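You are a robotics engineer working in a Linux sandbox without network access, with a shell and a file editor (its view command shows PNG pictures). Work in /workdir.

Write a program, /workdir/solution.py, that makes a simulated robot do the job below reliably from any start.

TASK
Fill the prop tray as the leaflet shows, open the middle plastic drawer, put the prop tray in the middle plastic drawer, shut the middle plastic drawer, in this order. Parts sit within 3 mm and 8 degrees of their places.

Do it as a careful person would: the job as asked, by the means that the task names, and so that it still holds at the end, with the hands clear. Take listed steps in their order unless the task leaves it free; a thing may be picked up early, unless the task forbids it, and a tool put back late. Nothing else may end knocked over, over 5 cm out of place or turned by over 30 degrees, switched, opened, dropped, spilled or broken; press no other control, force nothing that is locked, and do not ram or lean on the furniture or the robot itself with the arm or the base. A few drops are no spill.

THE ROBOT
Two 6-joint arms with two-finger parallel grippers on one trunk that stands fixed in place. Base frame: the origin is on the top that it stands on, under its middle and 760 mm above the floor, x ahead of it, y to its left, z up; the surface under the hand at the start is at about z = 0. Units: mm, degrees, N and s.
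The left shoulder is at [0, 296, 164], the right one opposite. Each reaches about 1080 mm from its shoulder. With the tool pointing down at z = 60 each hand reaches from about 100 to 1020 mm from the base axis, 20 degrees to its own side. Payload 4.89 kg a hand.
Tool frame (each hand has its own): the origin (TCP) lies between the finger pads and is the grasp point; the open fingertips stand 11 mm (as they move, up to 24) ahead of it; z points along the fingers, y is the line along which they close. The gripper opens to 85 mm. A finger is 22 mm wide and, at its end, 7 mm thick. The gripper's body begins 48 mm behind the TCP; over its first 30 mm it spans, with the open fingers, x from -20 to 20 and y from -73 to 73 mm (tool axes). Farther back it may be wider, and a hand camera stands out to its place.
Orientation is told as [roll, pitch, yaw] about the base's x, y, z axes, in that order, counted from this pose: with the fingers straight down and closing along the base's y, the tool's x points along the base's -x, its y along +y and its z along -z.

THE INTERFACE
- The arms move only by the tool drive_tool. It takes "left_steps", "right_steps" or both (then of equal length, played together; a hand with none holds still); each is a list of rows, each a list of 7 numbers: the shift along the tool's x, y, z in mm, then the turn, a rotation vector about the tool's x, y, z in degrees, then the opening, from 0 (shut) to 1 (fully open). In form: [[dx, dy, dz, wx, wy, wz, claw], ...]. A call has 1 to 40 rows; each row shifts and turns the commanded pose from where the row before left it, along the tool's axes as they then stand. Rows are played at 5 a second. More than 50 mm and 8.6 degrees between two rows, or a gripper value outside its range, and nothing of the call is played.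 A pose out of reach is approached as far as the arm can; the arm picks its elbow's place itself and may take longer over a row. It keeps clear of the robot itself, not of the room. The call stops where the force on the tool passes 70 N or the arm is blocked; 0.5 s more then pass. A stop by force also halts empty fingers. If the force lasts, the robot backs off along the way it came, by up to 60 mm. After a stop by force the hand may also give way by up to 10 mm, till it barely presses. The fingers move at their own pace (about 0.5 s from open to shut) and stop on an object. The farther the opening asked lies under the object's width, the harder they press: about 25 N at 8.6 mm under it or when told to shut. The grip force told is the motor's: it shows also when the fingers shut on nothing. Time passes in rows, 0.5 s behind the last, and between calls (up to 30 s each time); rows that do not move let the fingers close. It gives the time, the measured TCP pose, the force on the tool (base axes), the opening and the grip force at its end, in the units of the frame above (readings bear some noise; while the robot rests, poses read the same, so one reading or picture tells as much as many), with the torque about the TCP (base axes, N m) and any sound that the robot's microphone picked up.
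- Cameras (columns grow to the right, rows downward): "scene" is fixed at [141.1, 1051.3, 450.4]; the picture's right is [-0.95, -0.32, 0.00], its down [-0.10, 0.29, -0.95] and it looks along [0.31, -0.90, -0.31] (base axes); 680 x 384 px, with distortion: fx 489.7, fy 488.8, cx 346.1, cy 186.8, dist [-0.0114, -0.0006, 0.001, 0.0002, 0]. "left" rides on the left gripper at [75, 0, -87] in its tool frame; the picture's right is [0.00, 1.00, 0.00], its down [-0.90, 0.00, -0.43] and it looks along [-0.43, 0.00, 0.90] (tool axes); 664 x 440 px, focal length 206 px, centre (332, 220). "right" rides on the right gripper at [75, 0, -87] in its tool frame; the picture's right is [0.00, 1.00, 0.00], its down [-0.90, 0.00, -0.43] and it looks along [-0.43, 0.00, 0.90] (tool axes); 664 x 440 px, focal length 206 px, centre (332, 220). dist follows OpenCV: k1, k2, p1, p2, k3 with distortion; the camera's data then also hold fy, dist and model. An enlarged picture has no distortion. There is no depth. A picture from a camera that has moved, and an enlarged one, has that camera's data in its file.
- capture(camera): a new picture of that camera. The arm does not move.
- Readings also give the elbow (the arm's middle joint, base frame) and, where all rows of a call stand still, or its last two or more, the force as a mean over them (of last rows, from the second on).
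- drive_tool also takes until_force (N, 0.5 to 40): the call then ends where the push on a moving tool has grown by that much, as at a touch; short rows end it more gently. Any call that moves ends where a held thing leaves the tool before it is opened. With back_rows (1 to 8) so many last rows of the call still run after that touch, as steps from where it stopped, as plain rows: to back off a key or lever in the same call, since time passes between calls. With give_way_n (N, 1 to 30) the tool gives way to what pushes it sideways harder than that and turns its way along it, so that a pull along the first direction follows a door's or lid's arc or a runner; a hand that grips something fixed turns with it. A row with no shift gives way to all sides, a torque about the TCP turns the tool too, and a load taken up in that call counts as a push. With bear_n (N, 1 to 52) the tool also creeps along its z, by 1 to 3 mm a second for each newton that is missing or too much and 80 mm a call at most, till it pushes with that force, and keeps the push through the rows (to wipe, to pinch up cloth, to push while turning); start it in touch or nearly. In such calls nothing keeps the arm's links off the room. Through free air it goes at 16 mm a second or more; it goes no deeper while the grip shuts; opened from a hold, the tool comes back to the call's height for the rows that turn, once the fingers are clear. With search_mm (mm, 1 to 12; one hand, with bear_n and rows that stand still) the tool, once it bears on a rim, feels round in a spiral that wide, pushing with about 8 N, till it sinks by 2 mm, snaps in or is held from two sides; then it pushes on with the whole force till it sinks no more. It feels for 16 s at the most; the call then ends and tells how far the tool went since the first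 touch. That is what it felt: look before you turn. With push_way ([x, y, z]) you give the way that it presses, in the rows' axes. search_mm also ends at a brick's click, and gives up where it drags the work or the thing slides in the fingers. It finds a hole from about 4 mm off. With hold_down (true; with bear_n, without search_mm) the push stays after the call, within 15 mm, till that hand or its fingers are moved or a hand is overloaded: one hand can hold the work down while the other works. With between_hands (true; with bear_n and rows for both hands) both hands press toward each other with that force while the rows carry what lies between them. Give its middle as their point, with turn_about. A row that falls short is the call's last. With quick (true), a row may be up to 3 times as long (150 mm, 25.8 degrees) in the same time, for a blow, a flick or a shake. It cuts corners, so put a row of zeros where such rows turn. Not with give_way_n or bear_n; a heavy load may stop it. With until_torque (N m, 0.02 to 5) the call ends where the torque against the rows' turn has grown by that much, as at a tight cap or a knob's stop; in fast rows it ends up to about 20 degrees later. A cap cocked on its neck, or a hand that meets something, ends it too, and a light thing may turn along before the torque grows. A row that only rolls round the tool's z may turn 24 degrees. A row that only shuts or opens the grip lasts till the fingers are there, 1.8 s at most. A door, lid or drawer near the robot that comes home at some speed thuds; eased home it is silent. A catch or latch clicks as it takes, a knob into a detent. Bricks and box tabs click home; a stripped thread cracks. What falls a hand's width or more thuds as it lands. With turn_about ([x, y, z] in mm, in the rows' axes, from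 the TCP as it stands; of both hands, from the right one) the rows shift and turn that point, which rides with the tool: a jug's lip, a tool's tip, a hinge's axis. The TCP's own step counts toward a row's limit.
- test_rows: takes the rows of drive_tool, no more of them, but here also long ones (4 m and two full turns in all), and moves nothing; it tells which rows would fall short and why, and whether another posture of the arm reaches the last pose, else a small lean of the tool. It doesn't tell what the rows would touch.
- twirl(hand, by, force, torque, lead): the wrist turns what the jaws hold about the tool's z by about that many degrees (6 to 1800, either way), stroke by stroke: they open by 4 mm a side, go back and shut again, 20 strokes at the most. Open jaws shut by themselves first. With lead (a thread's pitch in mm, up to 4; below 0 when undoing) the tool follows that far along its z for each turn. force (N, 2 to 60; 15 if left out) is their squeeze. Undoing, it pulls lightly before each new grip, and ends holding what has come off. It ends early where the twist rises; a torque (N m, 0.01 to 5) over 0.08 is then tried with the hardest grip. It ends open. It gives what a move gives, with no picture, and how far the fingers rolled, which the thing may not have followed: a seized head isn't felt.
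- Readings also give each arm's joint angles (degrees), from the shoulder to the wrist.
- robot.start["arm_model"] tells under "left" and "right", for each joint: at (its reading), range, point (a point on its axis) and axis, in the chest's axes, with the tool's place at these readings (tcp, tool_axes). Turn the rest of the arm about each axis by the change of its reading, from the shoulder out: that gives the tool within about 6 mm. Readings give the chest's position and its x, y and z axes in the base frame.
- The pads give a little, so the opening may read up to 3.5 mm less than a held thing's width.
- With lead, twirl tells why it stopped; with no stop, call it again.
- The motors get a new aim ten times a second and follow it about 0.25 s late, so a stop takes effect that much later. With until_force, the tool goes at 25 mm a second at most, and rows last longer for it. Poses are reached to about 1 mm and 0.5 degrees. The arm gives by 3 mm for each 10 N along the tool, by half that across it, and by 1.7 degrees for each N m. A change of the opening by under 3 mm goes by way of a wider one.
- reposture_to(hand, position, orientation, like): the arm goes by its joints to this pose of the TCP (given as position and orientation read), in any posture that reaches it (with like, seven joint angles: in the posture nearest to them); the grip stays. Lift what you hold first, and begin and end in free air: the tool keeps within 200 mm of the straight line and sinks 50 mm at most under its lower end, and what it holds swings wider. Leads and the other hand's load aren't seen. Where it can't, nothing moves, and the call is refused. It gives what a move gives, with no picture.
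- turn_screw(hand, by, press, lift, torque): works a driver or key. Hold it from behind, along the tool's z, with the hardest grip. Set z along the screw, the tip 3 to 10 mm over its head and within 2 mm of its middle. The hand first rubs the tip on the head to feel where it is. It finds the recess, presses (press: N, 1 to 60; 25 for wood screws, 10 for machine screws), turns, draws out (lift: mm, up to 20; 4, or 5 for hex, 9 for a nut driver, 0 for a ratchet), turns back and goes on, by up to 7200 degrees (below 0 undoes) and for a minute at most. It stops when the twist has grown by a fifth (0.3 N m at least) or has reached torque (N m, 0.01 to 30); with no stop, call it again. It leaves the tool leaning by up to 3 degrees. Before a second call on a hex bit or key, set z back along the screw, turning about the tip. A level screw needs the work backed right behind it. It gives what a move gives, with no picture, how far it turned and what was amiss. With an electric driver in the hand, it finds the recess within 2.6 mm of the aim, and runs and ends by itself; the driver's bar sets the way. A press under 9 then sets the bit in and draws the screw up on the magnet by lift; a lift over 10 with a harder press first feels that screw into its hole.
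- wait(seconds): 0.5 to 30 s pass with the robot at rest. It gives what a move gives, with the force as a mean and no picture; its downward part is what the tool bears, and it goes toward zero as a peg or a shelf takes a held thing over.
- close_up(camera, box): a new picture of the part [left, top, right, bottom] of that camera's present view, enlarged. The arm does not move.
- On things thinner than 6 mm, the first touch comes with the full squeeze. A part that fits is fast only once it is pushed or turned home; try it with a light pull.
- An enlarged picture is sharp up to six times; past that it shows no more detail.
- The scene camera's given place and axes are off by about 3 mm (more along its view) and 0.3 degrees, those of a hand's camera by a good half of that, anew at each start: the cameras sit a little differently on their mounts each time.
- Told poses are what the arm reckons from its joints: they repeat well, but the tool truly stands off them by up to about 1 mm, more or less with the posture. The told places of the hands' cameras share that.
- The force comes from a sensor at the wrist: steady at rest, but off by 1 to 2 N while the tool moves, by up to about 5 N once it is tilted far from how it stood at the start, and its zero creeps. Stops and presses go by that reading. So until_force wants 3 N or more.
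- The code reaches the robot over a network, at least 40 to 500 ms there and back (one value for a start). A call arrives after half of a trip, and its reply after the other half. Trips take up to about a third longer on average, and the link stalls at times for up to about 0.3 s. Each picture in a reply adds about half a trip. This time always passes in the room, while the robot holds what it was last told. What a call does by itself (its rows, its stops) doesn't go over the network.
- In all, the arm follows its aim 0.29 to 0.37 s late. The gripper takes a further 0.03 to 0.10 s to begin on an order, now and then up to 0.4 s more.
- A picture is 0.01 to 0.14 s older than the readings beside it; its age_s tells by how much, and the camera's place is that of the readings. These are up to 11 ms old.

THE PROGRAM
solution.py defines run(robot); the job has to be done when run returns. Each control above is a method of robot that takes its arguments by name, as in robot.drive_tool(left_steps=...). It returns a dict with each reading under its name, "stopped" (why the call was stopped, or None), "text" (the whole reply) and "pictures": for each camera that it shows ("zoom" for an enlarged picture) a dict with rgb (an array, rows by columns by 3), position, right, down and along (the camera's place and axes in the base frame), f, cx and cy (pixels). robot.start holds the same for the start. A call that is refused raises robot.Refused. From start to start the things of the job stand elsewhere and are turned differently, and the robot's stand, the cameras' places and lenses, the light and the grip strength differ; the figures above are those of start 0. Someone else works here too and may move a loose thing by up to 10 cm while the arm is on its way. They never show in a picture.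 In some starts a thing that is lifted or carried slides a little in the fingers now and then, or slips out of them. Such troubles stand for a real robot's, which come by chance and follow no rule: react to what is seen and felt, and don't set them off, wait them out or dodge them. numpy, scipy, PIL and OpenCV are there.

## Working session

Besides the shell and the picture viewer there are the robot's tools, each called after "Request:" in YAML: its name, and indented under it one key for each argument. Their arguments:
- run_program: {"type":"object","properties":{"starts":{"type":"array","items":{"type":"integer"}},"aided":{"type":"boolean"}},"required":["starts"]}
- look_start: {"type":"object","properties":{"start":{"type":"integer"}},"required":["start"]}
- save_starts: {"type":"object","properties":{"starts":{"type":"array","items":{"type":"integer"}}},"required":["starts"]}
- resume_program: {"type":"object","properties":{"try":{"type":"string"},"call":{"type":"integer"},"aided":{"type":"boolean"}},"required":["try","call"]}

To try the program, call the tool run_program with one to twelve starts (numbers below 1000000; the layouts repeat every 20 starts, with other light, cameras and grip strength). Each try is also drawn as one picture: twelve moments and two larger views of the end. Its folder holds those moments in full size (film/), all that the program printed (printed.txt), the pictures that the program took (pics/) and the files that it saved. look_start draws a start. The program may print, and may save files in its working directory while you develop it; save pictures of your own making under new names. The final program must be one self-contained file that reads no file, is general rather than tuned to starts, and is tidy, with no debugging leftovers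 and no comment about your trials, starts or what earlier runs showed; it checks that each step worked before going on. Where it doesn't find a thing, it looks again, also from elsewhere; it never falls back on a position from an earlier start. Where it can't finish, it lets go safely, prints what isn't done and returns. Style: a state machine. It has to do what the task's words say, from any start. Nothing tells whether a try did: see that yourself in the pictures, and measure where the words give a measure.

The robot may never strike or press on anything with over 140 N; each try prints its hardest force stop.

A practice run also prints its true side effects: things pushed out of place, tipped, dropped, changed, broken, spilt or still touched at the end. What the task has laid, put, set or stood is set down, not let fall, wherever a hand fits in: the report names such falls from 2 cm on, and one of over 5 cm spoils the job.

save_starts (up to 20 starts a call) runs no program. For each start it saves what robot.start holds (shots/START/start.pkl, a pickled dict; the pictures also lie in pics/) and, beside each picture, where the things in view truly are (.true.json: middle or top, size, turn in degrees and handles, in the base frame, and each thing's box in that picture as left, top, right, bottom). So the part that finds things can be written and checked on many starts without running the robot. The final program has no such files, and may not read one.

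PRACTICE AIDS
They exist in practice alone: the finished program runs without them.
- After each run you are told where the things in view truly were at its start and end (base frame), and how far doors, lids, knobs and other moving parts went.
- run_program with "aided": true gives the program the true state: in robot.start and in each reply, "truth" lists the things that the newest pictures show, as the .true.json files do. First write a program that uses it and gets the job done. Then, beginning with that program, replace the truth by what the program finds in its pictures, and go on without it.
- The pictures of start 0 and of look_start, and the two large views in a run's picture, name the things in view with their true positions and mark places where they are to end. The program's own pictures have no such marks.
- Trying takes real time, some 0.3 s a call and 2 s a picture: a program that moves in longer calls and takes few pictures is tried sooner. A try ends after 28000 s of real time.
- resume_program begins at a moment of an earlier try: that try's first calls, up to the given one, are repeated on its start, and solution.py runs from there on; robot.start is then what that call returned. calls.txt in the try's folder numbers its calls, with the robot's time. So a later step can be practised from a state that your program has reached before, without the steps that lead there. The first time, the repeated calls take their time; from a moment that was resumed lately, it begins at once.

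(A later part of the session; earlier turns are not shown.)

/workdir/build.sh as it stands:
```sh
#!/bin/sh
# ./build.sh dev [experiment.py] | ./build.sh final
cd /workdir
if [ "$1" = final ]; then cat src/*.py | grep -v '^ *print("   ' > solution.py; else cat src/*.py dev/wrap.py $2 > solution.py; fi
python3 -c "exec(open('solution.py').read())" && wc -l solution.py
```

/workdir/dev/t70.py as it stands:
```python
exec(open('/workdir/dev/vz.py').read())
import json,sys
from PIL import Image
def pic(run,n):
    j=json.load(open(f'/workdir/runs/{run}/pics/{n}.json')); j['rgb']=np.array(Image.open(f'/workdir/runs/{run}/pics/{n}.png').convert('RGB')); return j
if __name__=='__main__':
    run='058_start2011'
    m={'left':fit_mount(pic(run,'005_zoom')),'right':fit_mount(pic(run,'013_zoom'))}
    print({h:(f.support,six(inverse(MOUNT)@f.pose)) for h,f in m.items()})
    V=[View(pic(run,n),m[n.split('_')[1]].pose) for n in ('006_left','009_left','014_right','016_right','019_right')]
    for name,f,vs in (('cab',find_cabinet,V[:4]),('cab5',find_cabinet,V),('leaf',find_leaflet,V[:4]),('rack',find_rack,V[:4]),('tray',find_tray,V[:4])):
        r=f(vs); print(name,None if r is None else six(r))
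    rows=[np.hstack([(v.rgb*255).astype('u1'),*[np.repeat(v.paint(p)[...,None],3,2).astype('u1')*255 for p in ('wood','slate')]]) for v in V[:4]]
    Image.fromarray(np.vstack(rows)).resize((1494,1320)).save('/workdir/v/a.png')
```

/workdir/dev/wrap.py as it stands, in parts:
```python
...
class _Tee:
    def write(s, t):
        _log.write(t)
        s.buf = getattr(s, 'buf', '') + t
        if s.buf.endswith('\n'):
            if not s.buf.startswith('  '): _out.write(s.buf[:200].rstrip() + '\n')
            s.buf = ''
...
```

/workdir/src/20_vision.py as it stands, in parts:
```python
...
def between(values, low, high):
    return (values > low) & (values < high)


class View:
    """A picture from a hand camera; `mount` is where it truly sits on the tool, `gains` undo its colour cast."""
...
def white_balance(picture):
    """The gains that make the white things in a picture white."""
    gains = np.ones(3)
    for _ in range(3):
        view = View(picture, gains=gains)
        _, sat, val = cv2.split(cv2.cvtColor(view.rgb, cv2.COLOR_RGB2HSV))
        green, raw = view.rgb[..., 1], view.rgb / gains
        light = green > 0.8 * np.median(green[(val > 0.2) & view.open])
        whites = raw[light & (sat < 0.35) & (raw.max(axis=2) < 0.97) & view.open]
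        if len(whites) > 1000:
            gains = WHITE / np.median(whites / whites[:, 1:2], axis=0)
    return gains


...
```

```bash
cd /workdir && grep -n "white_balance" -r src | head && sed -n 1,120p src/20_vision.py
```

```text
src/40_rig.py:10:        self.gains = {hand: white_balance(robot.start["pictures"][hand]) for hand in HANDS}
src/20_vision.py:117:def white_balance(picture):
# ---------------------------------------------------------------- pictures

MOUNT = shift(75, 0, -87.5) @ turn(y=-25.5) @ turn(z=90)  # a hand camera in its tool's frame
LENS_F, LENS_CENTRE = 206.0, np.array([332.0, 220.0])
WHITE = np.array([1.01, 1.0, 0.98])  # red, green and blue of the leaflet and the cabinet, without a colour cast


def between(values, low, high):
    return (values > low) & (values < high)


class View:
    """A picture from a hand camera; `mount` is where it truly sits on the tool, `gains` undo its colour cast."""

    def __init__(self, picture, mount=MOUNT, gap=FULL_GAP, gains=(1, 1, 1)):
        told = shift(*picture["position"])
        told[:3, :3] = np.column_stack([picture["right"], picture["down"], picture["along"]])
        self.tool = told @ inverse(MOUNT)
        self.pose = self.tool @ mount
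        self.f = picture["f"]
        self.centre = np.array([picture["cx"], picture["cy"]]) - 0.5
        raw = cv2.GaussianBlur(np.asarray(picture["rgb"], np.float32) / 255, (0, 0), 0.8)
        self.rgb, self.burnt, self.shape = raw * np.float32(gains), raw[..., 0] > 0.97, raw.shape[:2]
        self.open = ~self._gripper_mask(gap)
        self._restore_red()
        self.tint = self.rgb - 0.9 * self.rgb.mean(axis=2, keepdims=True)
        red, _, blue = cv2.split(self.rgb)
        self.shades = {"redness": np.log(red + 0.08), "blueness": np.log(blue + 0.08), "coolness": 2 * (blue - red)}
        self._paints = self._classify()

    def project(self, points):
        local = apply(inverse(self.pose), points)
        return self.centre + self.f * local[..., :2] / np.maximum(local[..., 2:], 1.0)

    def lift(self, pixels, z):
        """Where the rays of these pixels meet the level z."""
        slopes = (np.asarray(pixels, float) - self.centre) / self.f
        rays = slopes @ self.pose[:3, :2].T + self.pose[:3, 2]
        return self.pose[:3, 3] + rays * (z - self.pose[2, 3]) / np.minimum(rays[..., 2:], -1e-3)

    def sample(self, image, pixels):
        """Values of an image at an (n, m, 2) or (n, 2) array of pixels; zero outside it."""
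        grid = np.asarray(pixels, np.float32)
        if grid.ndim == 2:
            return ndimage.map_coordinates(np.asarray(image, np.float32), grid.T[::-1], order=1)
        return cv2.remap(np.asarray(image, np.float32), grid, None, cv2.INTER_LINEAR)

    def cover(self, hulls, pose=np.eye(4), grow=0):
        """The pixels that these convex pieces cover."""
        mask = np.zeros(self.shape, np.uint8)
        for hull in hulls:
            corners = np.clip(self.project(apply(pose, hull)), -2e4, 2e4)
            polygon = cv2.convexHull(np.round(corners).astype(np.int32))
            cv2.fillConvexPoly(mask, polygon, 1)
            if grow:
                cv2.polylines(mask, [polygon], True, 1, 2 * int(grow) + 1)
        return mask > 0

    def paint(self, name):
        return self._paints[name]

    def _gripper_mask(self, gap):
        tip, half = tip_reach(gap), gap / 2
        back = np.vstack([box((-8, 8), (half, half + 13), (tip - 7,)), box((-12, 12), (half, half + 16), (tip - 38,))])
        links = np.vstack([box((-20, 20), (half, half + 34), (tip - 39,)), box((-20, 20), (8, 75), (-70,))])
        pieces = [*finger_pads(gap), back, links, back * (1, -1, 1), links * (1, -1, 1),
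                  box((-20, 25), (-40, 40), (-54, -70))]
        return self.cover(pieces, self.tool, 2 + self.f / 150)

    def _restore_red(self):
        """Where red is burnt out, take it as high as the green and the blue of the table top nearby imply."""
        red, green, blue = cv2.split(self.rgb)
        plain = between(blue, 0.33 * green, 0.62 * green) & (red > green) & self.open
        implied = self._local_mean(blue + 1.83 * (green - blue), plain, 0.67)
        implied[(green < 0.64 * implied) & (blue < 0.33 * green)] *= 1.22  # a deep orange holds more of it
        self.rgb[..., 0] = np.where(self.burnt & (blue < 0.85 * green), np.maximum(red, implied), red)

    def _classify(self):
        """Colour classes, judged against the table top nearby, since light and cameras differ."""
        hue, sat, val = cv2.split(cv2.cvtColor(self.rgb, cv2.COLOR_RGB2HSV))
        hue = wrap(hue - 140) + 140
        plain = between(hue, 28.5, 40) & between(sat, 0.5, 0.86) & (val > 0.25) & self.open
        d_hue, d_sat, d_val = (hue - self._local_mean(hue, plain, 33.5), sat - self._local_mean(sat, plain, 0.68),
                               val / self._local_mean(val, plain, 0.67))
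        d_hue = np.where(self.burnt & (d_hue > 0), np.maximum(d_hue - 4, 0), d_hue)
        green = between(hue, 62, 175) & (sat > 0.3) & (val > 0.06)
        orange = between(d_hue, -20, -4.5) & (sat > 0.76) & (d_val > 0.4)
        table = between(d_hue, -6.5, 6) & (d_sat > -0.2) & (d_val > 0.25) & ~orange
        lid = between(d_hue, 2.5, 70) & between(sat, 0.25, 0.8) & ((d_val > 1.06) | between(d_hue, 7, 35))
        white = (sat < 0.3) & (d_val > 0.62)
        return {
            "table": table,
            "thing": ~table,
            "carrot": orange | green,
            "red": between(hue, -18, 13) & (sat > 0.55) & (d_val > 0.25),
            "yellow": between(d_hue, 5, 28) & (sat > 0.8) & (d_val > 0.45),
            "lid": lid,
            "cup": white | between(d_hue, 3, 70) | (between(d_hue, -1, 3) & (d_sat > 0.07)),
            "blue": between(hue, 195, 224) & (sat > 0.55) & (d_val > 0.12),
            "violet": between(hue, 226, 300) & (sat > 0.3) & (val > 0.04),
            "slate": (d_val < 0.92) & ((sat < 0.36) | (between(hue, 160, 226) & (sat < 0.55))),
            "pale": (d_sat < -0.14) & (d_val > 0.5),
            "wood": (d_sat < -0.14) & (d_val > 0.5) & (sat > 0.22),
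            "white": white,
            "finger": (sat * d_val < 0.42) & (d_val < 0.75),
        }

    def _local_mean(self, channel, where, usual):
        def spread(image):
            return cv2.GaussianBlur(cv2.resize(image, (83, 55), interpolation=cv2.INTER_AREA), (0, 0), self.f / 50)
        weight = where.astype(np.float32)
        typical = np.median(channel[where]) if where.sum() > 500 else usual
        mean = (spread(channel * weight) + 0.02 * typical) / (spread(weight) + 0.02)
        return cv2.resize(mean.astype(np.float32), self.shape[::-1])


def white_balance(picture):
    """The gains that make the white things in a picture white."""
    gains = np.ones(3)
    for _ in range(3):
```

```bash
cd /workdir && diff dev/src_071/20_vision.py src/20_vision.py; cat dev/t89.py dev/t72.py dev/t91.py dev/t87.py
```

```text
5c5
< TABLE_COLOUR = np.array([1.445, 1.0, 0.465])  # red, green and blue of the table top, without a colour cast
---
> WHITE = np.array([1.01, 1.0, 0.98])  # red, green and blue of the leaflet and the cabinet, without a colour cast
118c118
<     """The gains that give the table top its true colour.  Its blue counts less, since its sheen alters that."""
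---
>     """The gains that make the white things in a picture white."""
120c120
<     for _ in range(2):
---
>     for _ in range(3):
122,127c122,127
<         hue, sat, val = cv2.split(cv2.cvtColor(view.rgb, cv2.COLOR_RGB2HSV))
<         table = between(hue, 15, 65) & (sat > 0.4) & (val > 0.2) & view.open
<         if np.sum(table & ~view.burnt) > 2000:
<             red, green, blue = (view.rgb[table] / gains).T
<             gains = TABLE_COLOUR / (np.median((red / green)[~view.burnt[table]]), 1, np.median(blue / green))
<             gains[2] **= 0.75
---
>         _, sat, val = cv2.split(cv2.cvtColor(view.rgb, cv2.COLOR_RGB2HSV))
>         green, raw = view.rgb[..., 1], view.rgb / gains
>         light = green > 0.8 * np.median(green[(val > 0.2) & view.open])
>         whites = raw[light & (sat < 0.35) & (raw.max(axis=2) < 0.97) & view.open]
>         if len(whites) > 1000:
>             gains = WHITE / np.median(whites / whites[:, 1:2], axis=0)
exec(open('/workdir/dev/t70.py').read().split("if __name__")[0])
import glob,re
def load(f):
    j=json.load(open(f[:-4]+'.json')); j['rgb']=np.array(Image.open(f).convert('RGB')); return j
D={}
for d in sorted(glob.glob('runs/*_start*'))+glob.glob('shots/*'):
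    for h in HANDS:
        for f in glob.glob(f'{d}/pics/000_{h}.png'): D[int(re.findall(r'\d+',d)[-1]),h]=f
def one(f):
    p=load(f); g=white_balance(p); v=View(p,gains=g); h,s,val=cv2.split(cv2.cvtColor(v.rgb,cv2.COLOR_RGB2HSV))
    t=between(h,15,65)&(s>.4)&(val>.2)&v.open&~v.burnt; L=np.log(v.rgb[t]+1e-3)
    return [*np.log(g)[[0,2]],np.median(L[:,0]-L[:,1]),np.median(L[:,2]-L[:,1]),np.median(h[t]),np.median(s[t]),np.median(val[t])]
from multiprocessing import Pool
A=np.array(Pool(4).map(one,list(D.values()))); K=list(D); np.set_printoptions(precision=3)
print(len(A),'gR gB tR tB hue sat val')
for q in (0,1,5,50,95,99,100): print(q,np.percentile(A,q,axis=0))
for c in (2,3,6):
    o=np.argsort(A[:,c]); print(c,[(K[i],float(round(A[i,c],2))) for i in [*o[:6],*o[-6:]]])
exec(open('/workdir/dev/t70.py').read().split("if __name__")[0])
import builtins,io,contextlib,time
rng=np.random.default_rng(0)
def spoil(p,g=(1,1,1),blur=0,noise=0,gamma=1):
    a=np.asarray(p['rgb'],np.float32)
    if blur: a=cv2.GaussianBlur(a,(0,0),blur)
    a=255*(a/255)**gamma*np.float32(g)+rng.normal(0,noise+1e-9,a.shape)
    return dict(p,rgb=np.clip(np.round(a),0,255).astype('u1'))
def level(p):
    v=View(p); h,s,val=cv2.split(cv2.cvtColor(v.rgb,cv2.COLOR_RGB2HSV)); return np.median(val[between(h,20,52)&(s>0.4)&(val>0.25)&v.open])
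def percept(run,wb=True,to=None,**kw):
    V=views(run); S={h:pic(run,'000_'+h) for h in HANDS}
    K={h:dict(kw,g=np.array(kw.get('g',(1,1,1)))*(to/level(S[h]) if to else 1)) for h in HANDS}
    G={h:white_balance(spoil(S[h],**K[h])) if wb else np.ones(3) for h in HANDS}
    mk=lambda p:View(spoil(p,**K[p['hand']]),p['mount'],min(max(p['gap'],0),85),G[p['hand']])
    who=lambda w:[p for p in V.values() if p['who'].endswith(w)]
    R={}
    for h in HANDS:
        p=[p for p in who('_calibrate') if p['hand']==h][0]; f=fit_mount(spoil(p,**K[h]),G[h]); R['mount'+h[0]]=(f.pose,f.support,0.5)
    vs=[mk(p) for p in who('survey')[:4]]; sc=Scene(); last=who('inspect/locate_tray'); q=last[0]; sc.cabinet,sc.leaflet=q['cabinet'],q['leaflet']
    for n,f in (('cab',find_cabinet),('leaf',find_leaflet),('rack',find_rack),('tray',find_tray)): R[n]=(f(vs),1,0)
    scr=[*sc.screens(), apply(q['tray'], box((-106, 106), (-88, 88), (0, 45)))]
    for n,k in KINDS.items():
        for i,pose in enumerate(sorted(find_toys(vs,k,scr),key=lambda p:p[1,3])): R[f'{n}{i}']=(pose,1,0)
    p=who('survey')[4]; R['ndiv']=(shift(100*len(find_dividers(mk(p),p['rack']))),1,0)
    for tag,p in (('T',[p for p in last if p['tray'][2,3]<50][-1]),('D',last[-1])):
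        v=mk(p); tall=[apply(p['tray']@pl.pose,1.1*pl.kind.points) for pl in LEAFLET if pl.kind.size[2]>35]
        f=fit_tray([v],p['tray'],[*tall,apply(p['cabinet'],TOP_HANDLE)]); R[tag+'tray']=(f.pose,f.support,0.55)
        for i,pl in enumerate(LEAFLET):
            t=f.pose@pl.pose
            g=fit_divider([v],pl.kind,t,slack=(0.5,3,0,0,0,2)) if pl.kind in DIVIDERS else fit_part([v],pl.kind,t,reach=12,hidden=[apply(f.pose,TAB_BODY),apply(p['cabinet'],TOP_HANDLE)])
            R[tag+pl.kind.name.split()[-1][:4]+str(i)]=(inverse(t)@g.pose,g.support,0.45)
    p=who('open_drawer/locate_cabinet/look_down_front')[0]; f=fit_outline([mk(p)],CABINET_BODY,'white',p['cabinet'],reach=25); R['Tcab']=(f.pose,f.support,0.45)
    p=who('locate_drawer')[0]; f=fit_outline([mk(p)],(DRAWER_RIM,HANDLE),'pale',p['cabinet']@shift(-204),reach=20,hidden=[apply(p['cabinet'],box((-25,330),(-135,135),(0,287)))]); R['drawer']=(f.pose,f.support,0.5)
    p=who('handle_out')[-1]; v=mk(p); outs=np.arange(-10,40,.25); lines=apply(p['cabinet'],box(HANDLE[:,0].min()-outs,(-4,0,4),(176,))).reshape(-1,3,3)
    R['Thandle']=(shift(outs[(np.median(v.sample(v.paint('pale'),v.project(lines)),axis=1)>.5).argmin()]),1,0)
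    return R
def diff(A,B):
    o=[]
    for k in {**A,**B}:
        if k not in B or B[k][0] is None: o.append(k+' MISSING')
        elif k not in A or A[k][0] is None: o.append(k+' EXTRA')
        else:
            d=apart(A[k][0],B[k][0])
            if B[k][1]<B[k][2]+0.05: o.append(f'{k} SUP{B[k][1]:.2f}')
            elif d>(1.7 if k=="Dpod7" else 0.6 if k[0] in 'TDm' else 4): o.append(f'{k} {d:.1f}')
    return ', '.join(o)
E=np.exp
CASES={'nowb':dict(wb=False),'cool':dict(g=E([-.25,0,.15])),'warm':dict(g=E([.2,0,-.25]),to=.68),'green':dict(g=E([-.2,0,-.2])),'magenta':dict(g=E([.2,0,.2]),to=.68),
 'dark':dict(to=.42),'bright':dict(to=.97),'burnt':dict(to=1.1),'blur':dict(blur=1.0),'noise':dict(noise=5),'darknoise':dict(to=.5,noise=4)}
if __name__=='__main__':
    for run in sys.argv[2:]:
        A=percept(run)
        for n in (CASES if sys.argv[1]=='all' else sys.argv[1].split(',')): print(run,n,':',diff(A,percept(run,**CASES[n])),flush=True)
# survey regression (all views, and each camera alone) on the recorded pictures of every start
exec(open('/workdir/dev/t87.py').read().split("if __name__==")[0])
from multiprocessing import Pool
cv2.setNumThreads(1)
R={}
for d in sorted(glob.glob('runs/*_start*')):
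    if int(d[5:8])<17: continue
    ns=sorted(os.path.basename(f)[:-4] for f in glob.glob(d+'/pics/*.png') if '000_' not in os.path.basename(f))[:6]
    if [n.split('_')[1] for n in ns]==['zoom','left','left','zoom','right','right'] and os.path.exists(d+'/pics/000_left.png'): R[int(d.split('start')[1])]=d[5:]
def one(s):
    V,M,ns=survey_views(R[s]); o=[]
    sc=Scene(); F=(find_cabinet,find_leaflet,find_rack,find_tray); P=sc.cabinet,sc.leaflet,sc.rack,sc.tray=[f(V) for f in F]
    if any(x is None for x in P): return f'{s} FAIL {[x is None for x in P]}'
    if 'sub' in sys.argv:
      for h,part in (('L',V[:2]),('R',V[2:])):
        for f,p in zip(F,P):
            q=f(part)
            if q is None:
                if f in (find_rack,find_tray) or (h=='R')==(f is find_cabinet): o.append(h+f.__name__[4:]+'=None')
            elif apart(p,q)>8 or abs(wrap(askew(p,q),180 if f is find_rack else 360))>3: o.append(f'{h}{f.__name__[4:]}:{apart(p,q):.0f}/{askew(p,q):.0f}')
    T=shot_truth(s); scr=[*sc.screens(), apply(sc.tray, box((-106, 106), (-88, 88), (0, 45)))]
    t=[t for t in T if t['name']=='prop tray'][0]
    if length(sc.tray[:2,3]-t['centre'][:2])>5 or abs(wrap(yaw_of(sc.tray)-t['yaw']))>3: o.append('TRAY')
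    for n,k in KINDS.items():
        F=find_toys(V,k,scr); C=[np.array(t['centre'][:2]) for t in T if n in t['name']]
        o+=[f'+{n}{i}{np.round(p[:2,3]).astype(int)}' for i,p in enumerate(F) if all(length(p[:2,3]-c)>20 for c in C)]
        o+=[f'-{n}{c.astype(int)}' for c in C if all(length(p[:2,3]-c)>20 for p in F)]
    return ' '.join([str(s),str(s%20),*o]) if o else None
S=[s for s in sorted(R) if not sys.argv[2:] or str(s) in sys.argv[2:]]
for r in Pool(4).imap(one,S):
    if r: print(r,flush=True)
print(len(S))
exec(open('/workdir/dev/t70.py').read().split("if __name__")[0])
import glob,os
from PIL import Image
def survey_views(run):
    ns=sorted(os.path.basename(f)[:-4] for f in glob.glob(f'/workdir/runs/{run}/pics/*.png') if '000_' not in os.path.basename(f))
    V=[]; M={}
    for h,part in (('left',ns[:3]),('right',ns[3:6])):
        g=white_balance(pic(run,'000_'+h)); m=fit_mount(pic(run,part[0]),g); M[h]=(m.pose,g,m.support)
        V+=[View(pic(run,n),m.pose,85,g) for n in part[1:]]
    return V,M,ns
if __name__=='__main__':
    run=sys.argv[1]; V,M,ns=survey_views(run); print([(M[h][1],M[h][2],(M[h][0]-MOUNT)[:3,3]) for h in HANDS])
    for f in (find_cabinet,find_leaflet,find_rack,find_tray):
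        p=f(V); print(f.__name__,None if p is None else six(p))
    ims=[(np.clip(v.rgb,0,1)*255).astype('u1') for v in V]
    Image.fromarray(np.vstack([np.hstack(ims[:2]),np.hstack(ims[2:])])).save('v/a.png')
```

```bash
cd /workdir && sed -n 115,135p src/20_vision.py && cat > /tmp/e.py <<'EOF'
import re
p='/workdir/src/20_vision.py'; s=open(p).read()
a=s.index('def white_balance(picture):'); b=s.index('    return gains\n',a)+len('    return gains\n')
s=s[:a]+'''def white_balance(picture):
    """The gains that undo a picture's colour cast.  The table top tells them, but its sheen alters its blue, so the
    white things have the last word on that."""
    gains = np.ones(3)
    for by_table in (True, True, False, False):
        view = View(picture, gains=gains)
        hue, sat, val = cv2.split(cv2.cvtColor(view.rgb, cv2.COLOR_RGB2HSV))
        red, green, blue = cv2.split(view.rgb / gains + 1e-3)
        lit = (val > 0.2) & view.open
        table = lit & between(hue, 15, 65) & (sat > 0.4)
        white = lit & (sat < 0.35) & (green > 0.8 * np.median(green[lit])) & (np.maximum(green, blue) < 0.97)
        if by_table and np.sum(table & ~view.burnt) > 2000:
            gains[0] = TABLE_RED / np.median((red / green)[table & ~view.burnt])
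            gains[2] = (TABLE_BLUE / np.median((blue / green)[table])) ** 0.75
        elif not by_table and white.sum() > 1000:
            gains[2] = WHITE_BLUE / np.median((blue / green)[white])
    return gains
'''+s[b:]
s=s.replace("WHITE = np.array([1.01, 1.0, 0.98])  # red, green and blue of the leaflet and the cabinet, without a colour cast","TABLE_RED, TABLE_BLUE, WHITE_BLUE = 1.445, 0.465, 0.98  # as parts of their green, where there is no colour cast")
open(p,'w').write(s)
EOF
python3 /tmp/e.py && grep -n "WHITE\b" src/*.py; time python3 dev/t89.py; python3 dev/t87.py 071_start5009
```

```text
def white_balance(picture):
    """The gains that make the white things in a picture white."""
    gains = np.ones(3)
    for _ in range(3):
        view = View(picture, gains=gains)
        _, sat, val = cv2.split(cv2.cvtColor(view.rgb, cv2.COLOR_RGB2HSV))
        green, raw = view.rgb[..., 1], view.rgb / gains
        light = green > 0.8 * np.median(green[(val > 0.2) & view.open])
        whites = raw[light & (sat < 0.35) & (raw.max(axis=2) < 0.97) & view.open]
        if len(whites) > 1000:
            gains = WHITE / np.median(whites / whites[:, 1:2], axis=0)
    return gains


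# ---------------------------------------------------------------- fitting outlines

@dataclass
class Fit:
    pose: np.ndarray
616 gR gB tR tB hue sat val
0 [-0.128 -0.121  0.361 -0.996 29.662  0.631  0.499]
1 [-0.08  -0.093  0.368 -0.927 31.377  0.648  0.542]
5 [-0.054 -0.061  0.368 -0.872 31.725  0.655  0.587]
50 [ 0.001  0.001  0.368 -0.759 32.629  0.677  0.715]
95 [ 0.055  0.065  0.368 -0.694 33.933  0.712  0.856]
99 [ 0.093  0.094  0.369 -0.672 34.426  0.728  0.921]
100 [ 0.176  0.115  0.369 -0.646 35.04   0.746  1.015]
2 [((4017, 'left'), 0.36), ((4122, 'right'), 0.37), ((5009, 'left'), 0.37), ((4092, 'left'), 0.37), ((4013, 'left'), 0.37), ((4132, 'left'), 0.37), ((4019, 'right'), 0.37), ((9, 'right'), 0.37), ((4154, 'right'), 0.37), ((2012, 'right'), 0.37), ((4047, 'right'), 0.37), ((32, 'right'), 0.37)]
3 [((5009, 'left'), -1.0), ((29, 'left'), -0.97), ((4063, 'left'), -0.96), ((4032, 'left'), -0.94), ((4057, 'left'), -0.93), ((4090, 'left'), -0.93), ((4157, 'right'), -0.67), ((32, 'right'), -0.67), ((2012, 'right'), -0.67), ((2003, 'right'), -0.66), ((4067, 'right'), -0.66), ((4017, 'left'), -0.65)]
6 [((38, 'left'), 0.5), ((68, 'right'), 0.51), ((4044, 'left'), 0.51), ((5005, 'left'), 0.53), ((20, 'left'), 0.54), ((4090, 'left'), 0.54), ((42, 'right'), 0.92), ((9, 'right'), 0.94), ((4019, 'right'), 0.94), ((4103, 'right'), 0.94), ((4130, 'right'), 0.97), ((4017, 'left'), 1.02)]
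[(array([0.99, 1.  , 1.04]), 1.0, array([ 0.67, -0.01,  0.47])), (array([1.  , 1.  , 1.03]), 0.8775510204081632, array([0.15, 0.51, 0.63]))]
find_cabinet [ 691.26 -408.53    0.      0.      0.    -49.43]
find_leaflet [631.75 346.28   0.     0.     0.    -7.78]
find_rack [504.51  30.2    0.     0.     0.    88.1 ]
find_tray [287.5  -20.58   0.     0.     0.   -20.11]
real	1m25.170s
user	2m28.250s
sys	0m18.013s
```

```bash
cd /workdir && (timeout 560 python3 dev/t72.py cool,warm,green,magenta,dark,bright,burnt 068_start4017 068_start4057 > /tmp/o1.txt 2>&1 & timeout 560 python3 dev/t72.py cool,warm,green,magenta,dark,bright,burnt 070_start95 > /tmp/o2.txt 2>&1; wait); cat /tmp/o1.txt /tmp/o2.txt
```

```text
068_start4017 cool : cab MISSING, leaf MISSING, carrot1 415.8, carrot2 807.1, carrot3 MISSING
068_start4017 warm : carrot1 421.4, carrot2 806.9, carrot3 MISSING
068_start4017 green : carrot1 416.2, carrot2 807.1, carrot3 MISSING
068_start4017 magenta : carrot1 420.4, carrot2 806.9, carrot3 MISSING
068_start4017 dark : carrot1 416.6, carrot2 807.1, carrot3 MISSING
068_start4017 bright : carrot1 416.1, carrot2 807.6, carrot3 MISSING
068_start4017 burnt : carrot1 417.1, carrot2 807.7, carrot3 MISSING
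068_start4057 cool : 
068_start4057 warm : 
068_start4057 green : 
068_start4057 magenta : 
068_start4057 dark : 
068_start4057 bright : 
068_start4057 burnt : rack MISSING, Tpod7 0.8
070_start95 cool : 
070_start95 warm : 
070_start95 green : 
070_start95 magenta : bar1 EXTRA
070_start95 dark : 
070_start95 bright : carrot1 6.0, bar1 EXTRA
070_start95 burnt : Tpod7 1.5, bar1 EXTRA
```

```bash
cd /workdir && time timeout 570 python3 dev/t91.py x
```

```text
21 1 +pod2[ 643 -198]
22 2 +carrot2[ 665 -197] +pod1[ 252 -421]
23 3 +pod2[ 485 -512]
26 6 +lemon2[ 706 -552]
32 12 +pod2[ 660 -203] -bar[ 649 -392]
33 13 +lemon2[ 625 -660]
42 2 -carrot[ 256 -271] -carrot[294 235] +pod1[ 251 -419]
43 3 +pod2[ 480 -509]
52 12 +pod2[ 464 -566]
61 1 -lemon[ 253 -513]
62 2 +carrot2[ 85 488] +carrot3[ 672 -175] +pod1[ 252 -417]
69 9 +pod2[ 398 -497]
72 12 +pod2[ 644 -197]
81 1 +pod2[ 642 -198]
82 2 +carrot2[ 684 -176] +pod1[ 252 -419]
87 7 +lemon2[ 714 -565]
92 12 +pod2[ 659 -199] +pod3[ 469 -570] +bar0[ 635 -407] -bar[ 649 -392]
1003 3 +pod2[ 481 -508]
2001 1 +pod2[ 644 -193]
2002 2 +carrot2[ 662 -192] +pod1[ 253 -418]
2003 3 +pod2[ 480 -507]
2012 12 +pod2[ 645 -198] +bar0[ 642 -411] -bar[ 649 -392]
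2013 13 +lemon2[ 627 -664]
4017 17 +carrot2[ 859 -370] +carrot3[ 680 -420]
4019 19 +pod2[339 130]
4154 14 +pod2[ 443 -479]
5001 1 +carrot2[ 908 -575] +pod2[ 645 -198]
5002 2 +pod1[ 252 -420]
111
real	4m24.504s
user	8m36.226s
sys	0m2.115s
```

```bash
cd /workdir && ./build.sh final && awk 'length>120' solution.py; grep -n "print(" solution.py; wc -l solution.py; python3 -m pyflakes solution.py 2>&1 | head; cp solution.py dev/final_072.py; rm -rf dev/src_072; cp -r src dev/src_072
```

```text
2130 solution.py
1267:                print(f"{state.name}: {str(trouble).split(';')[0]}")
1279:        print("Not done: " + "; ".join(undone) if undone else "The job is done.")
2130 solution.py
python3.13: No module named pyflakes
```

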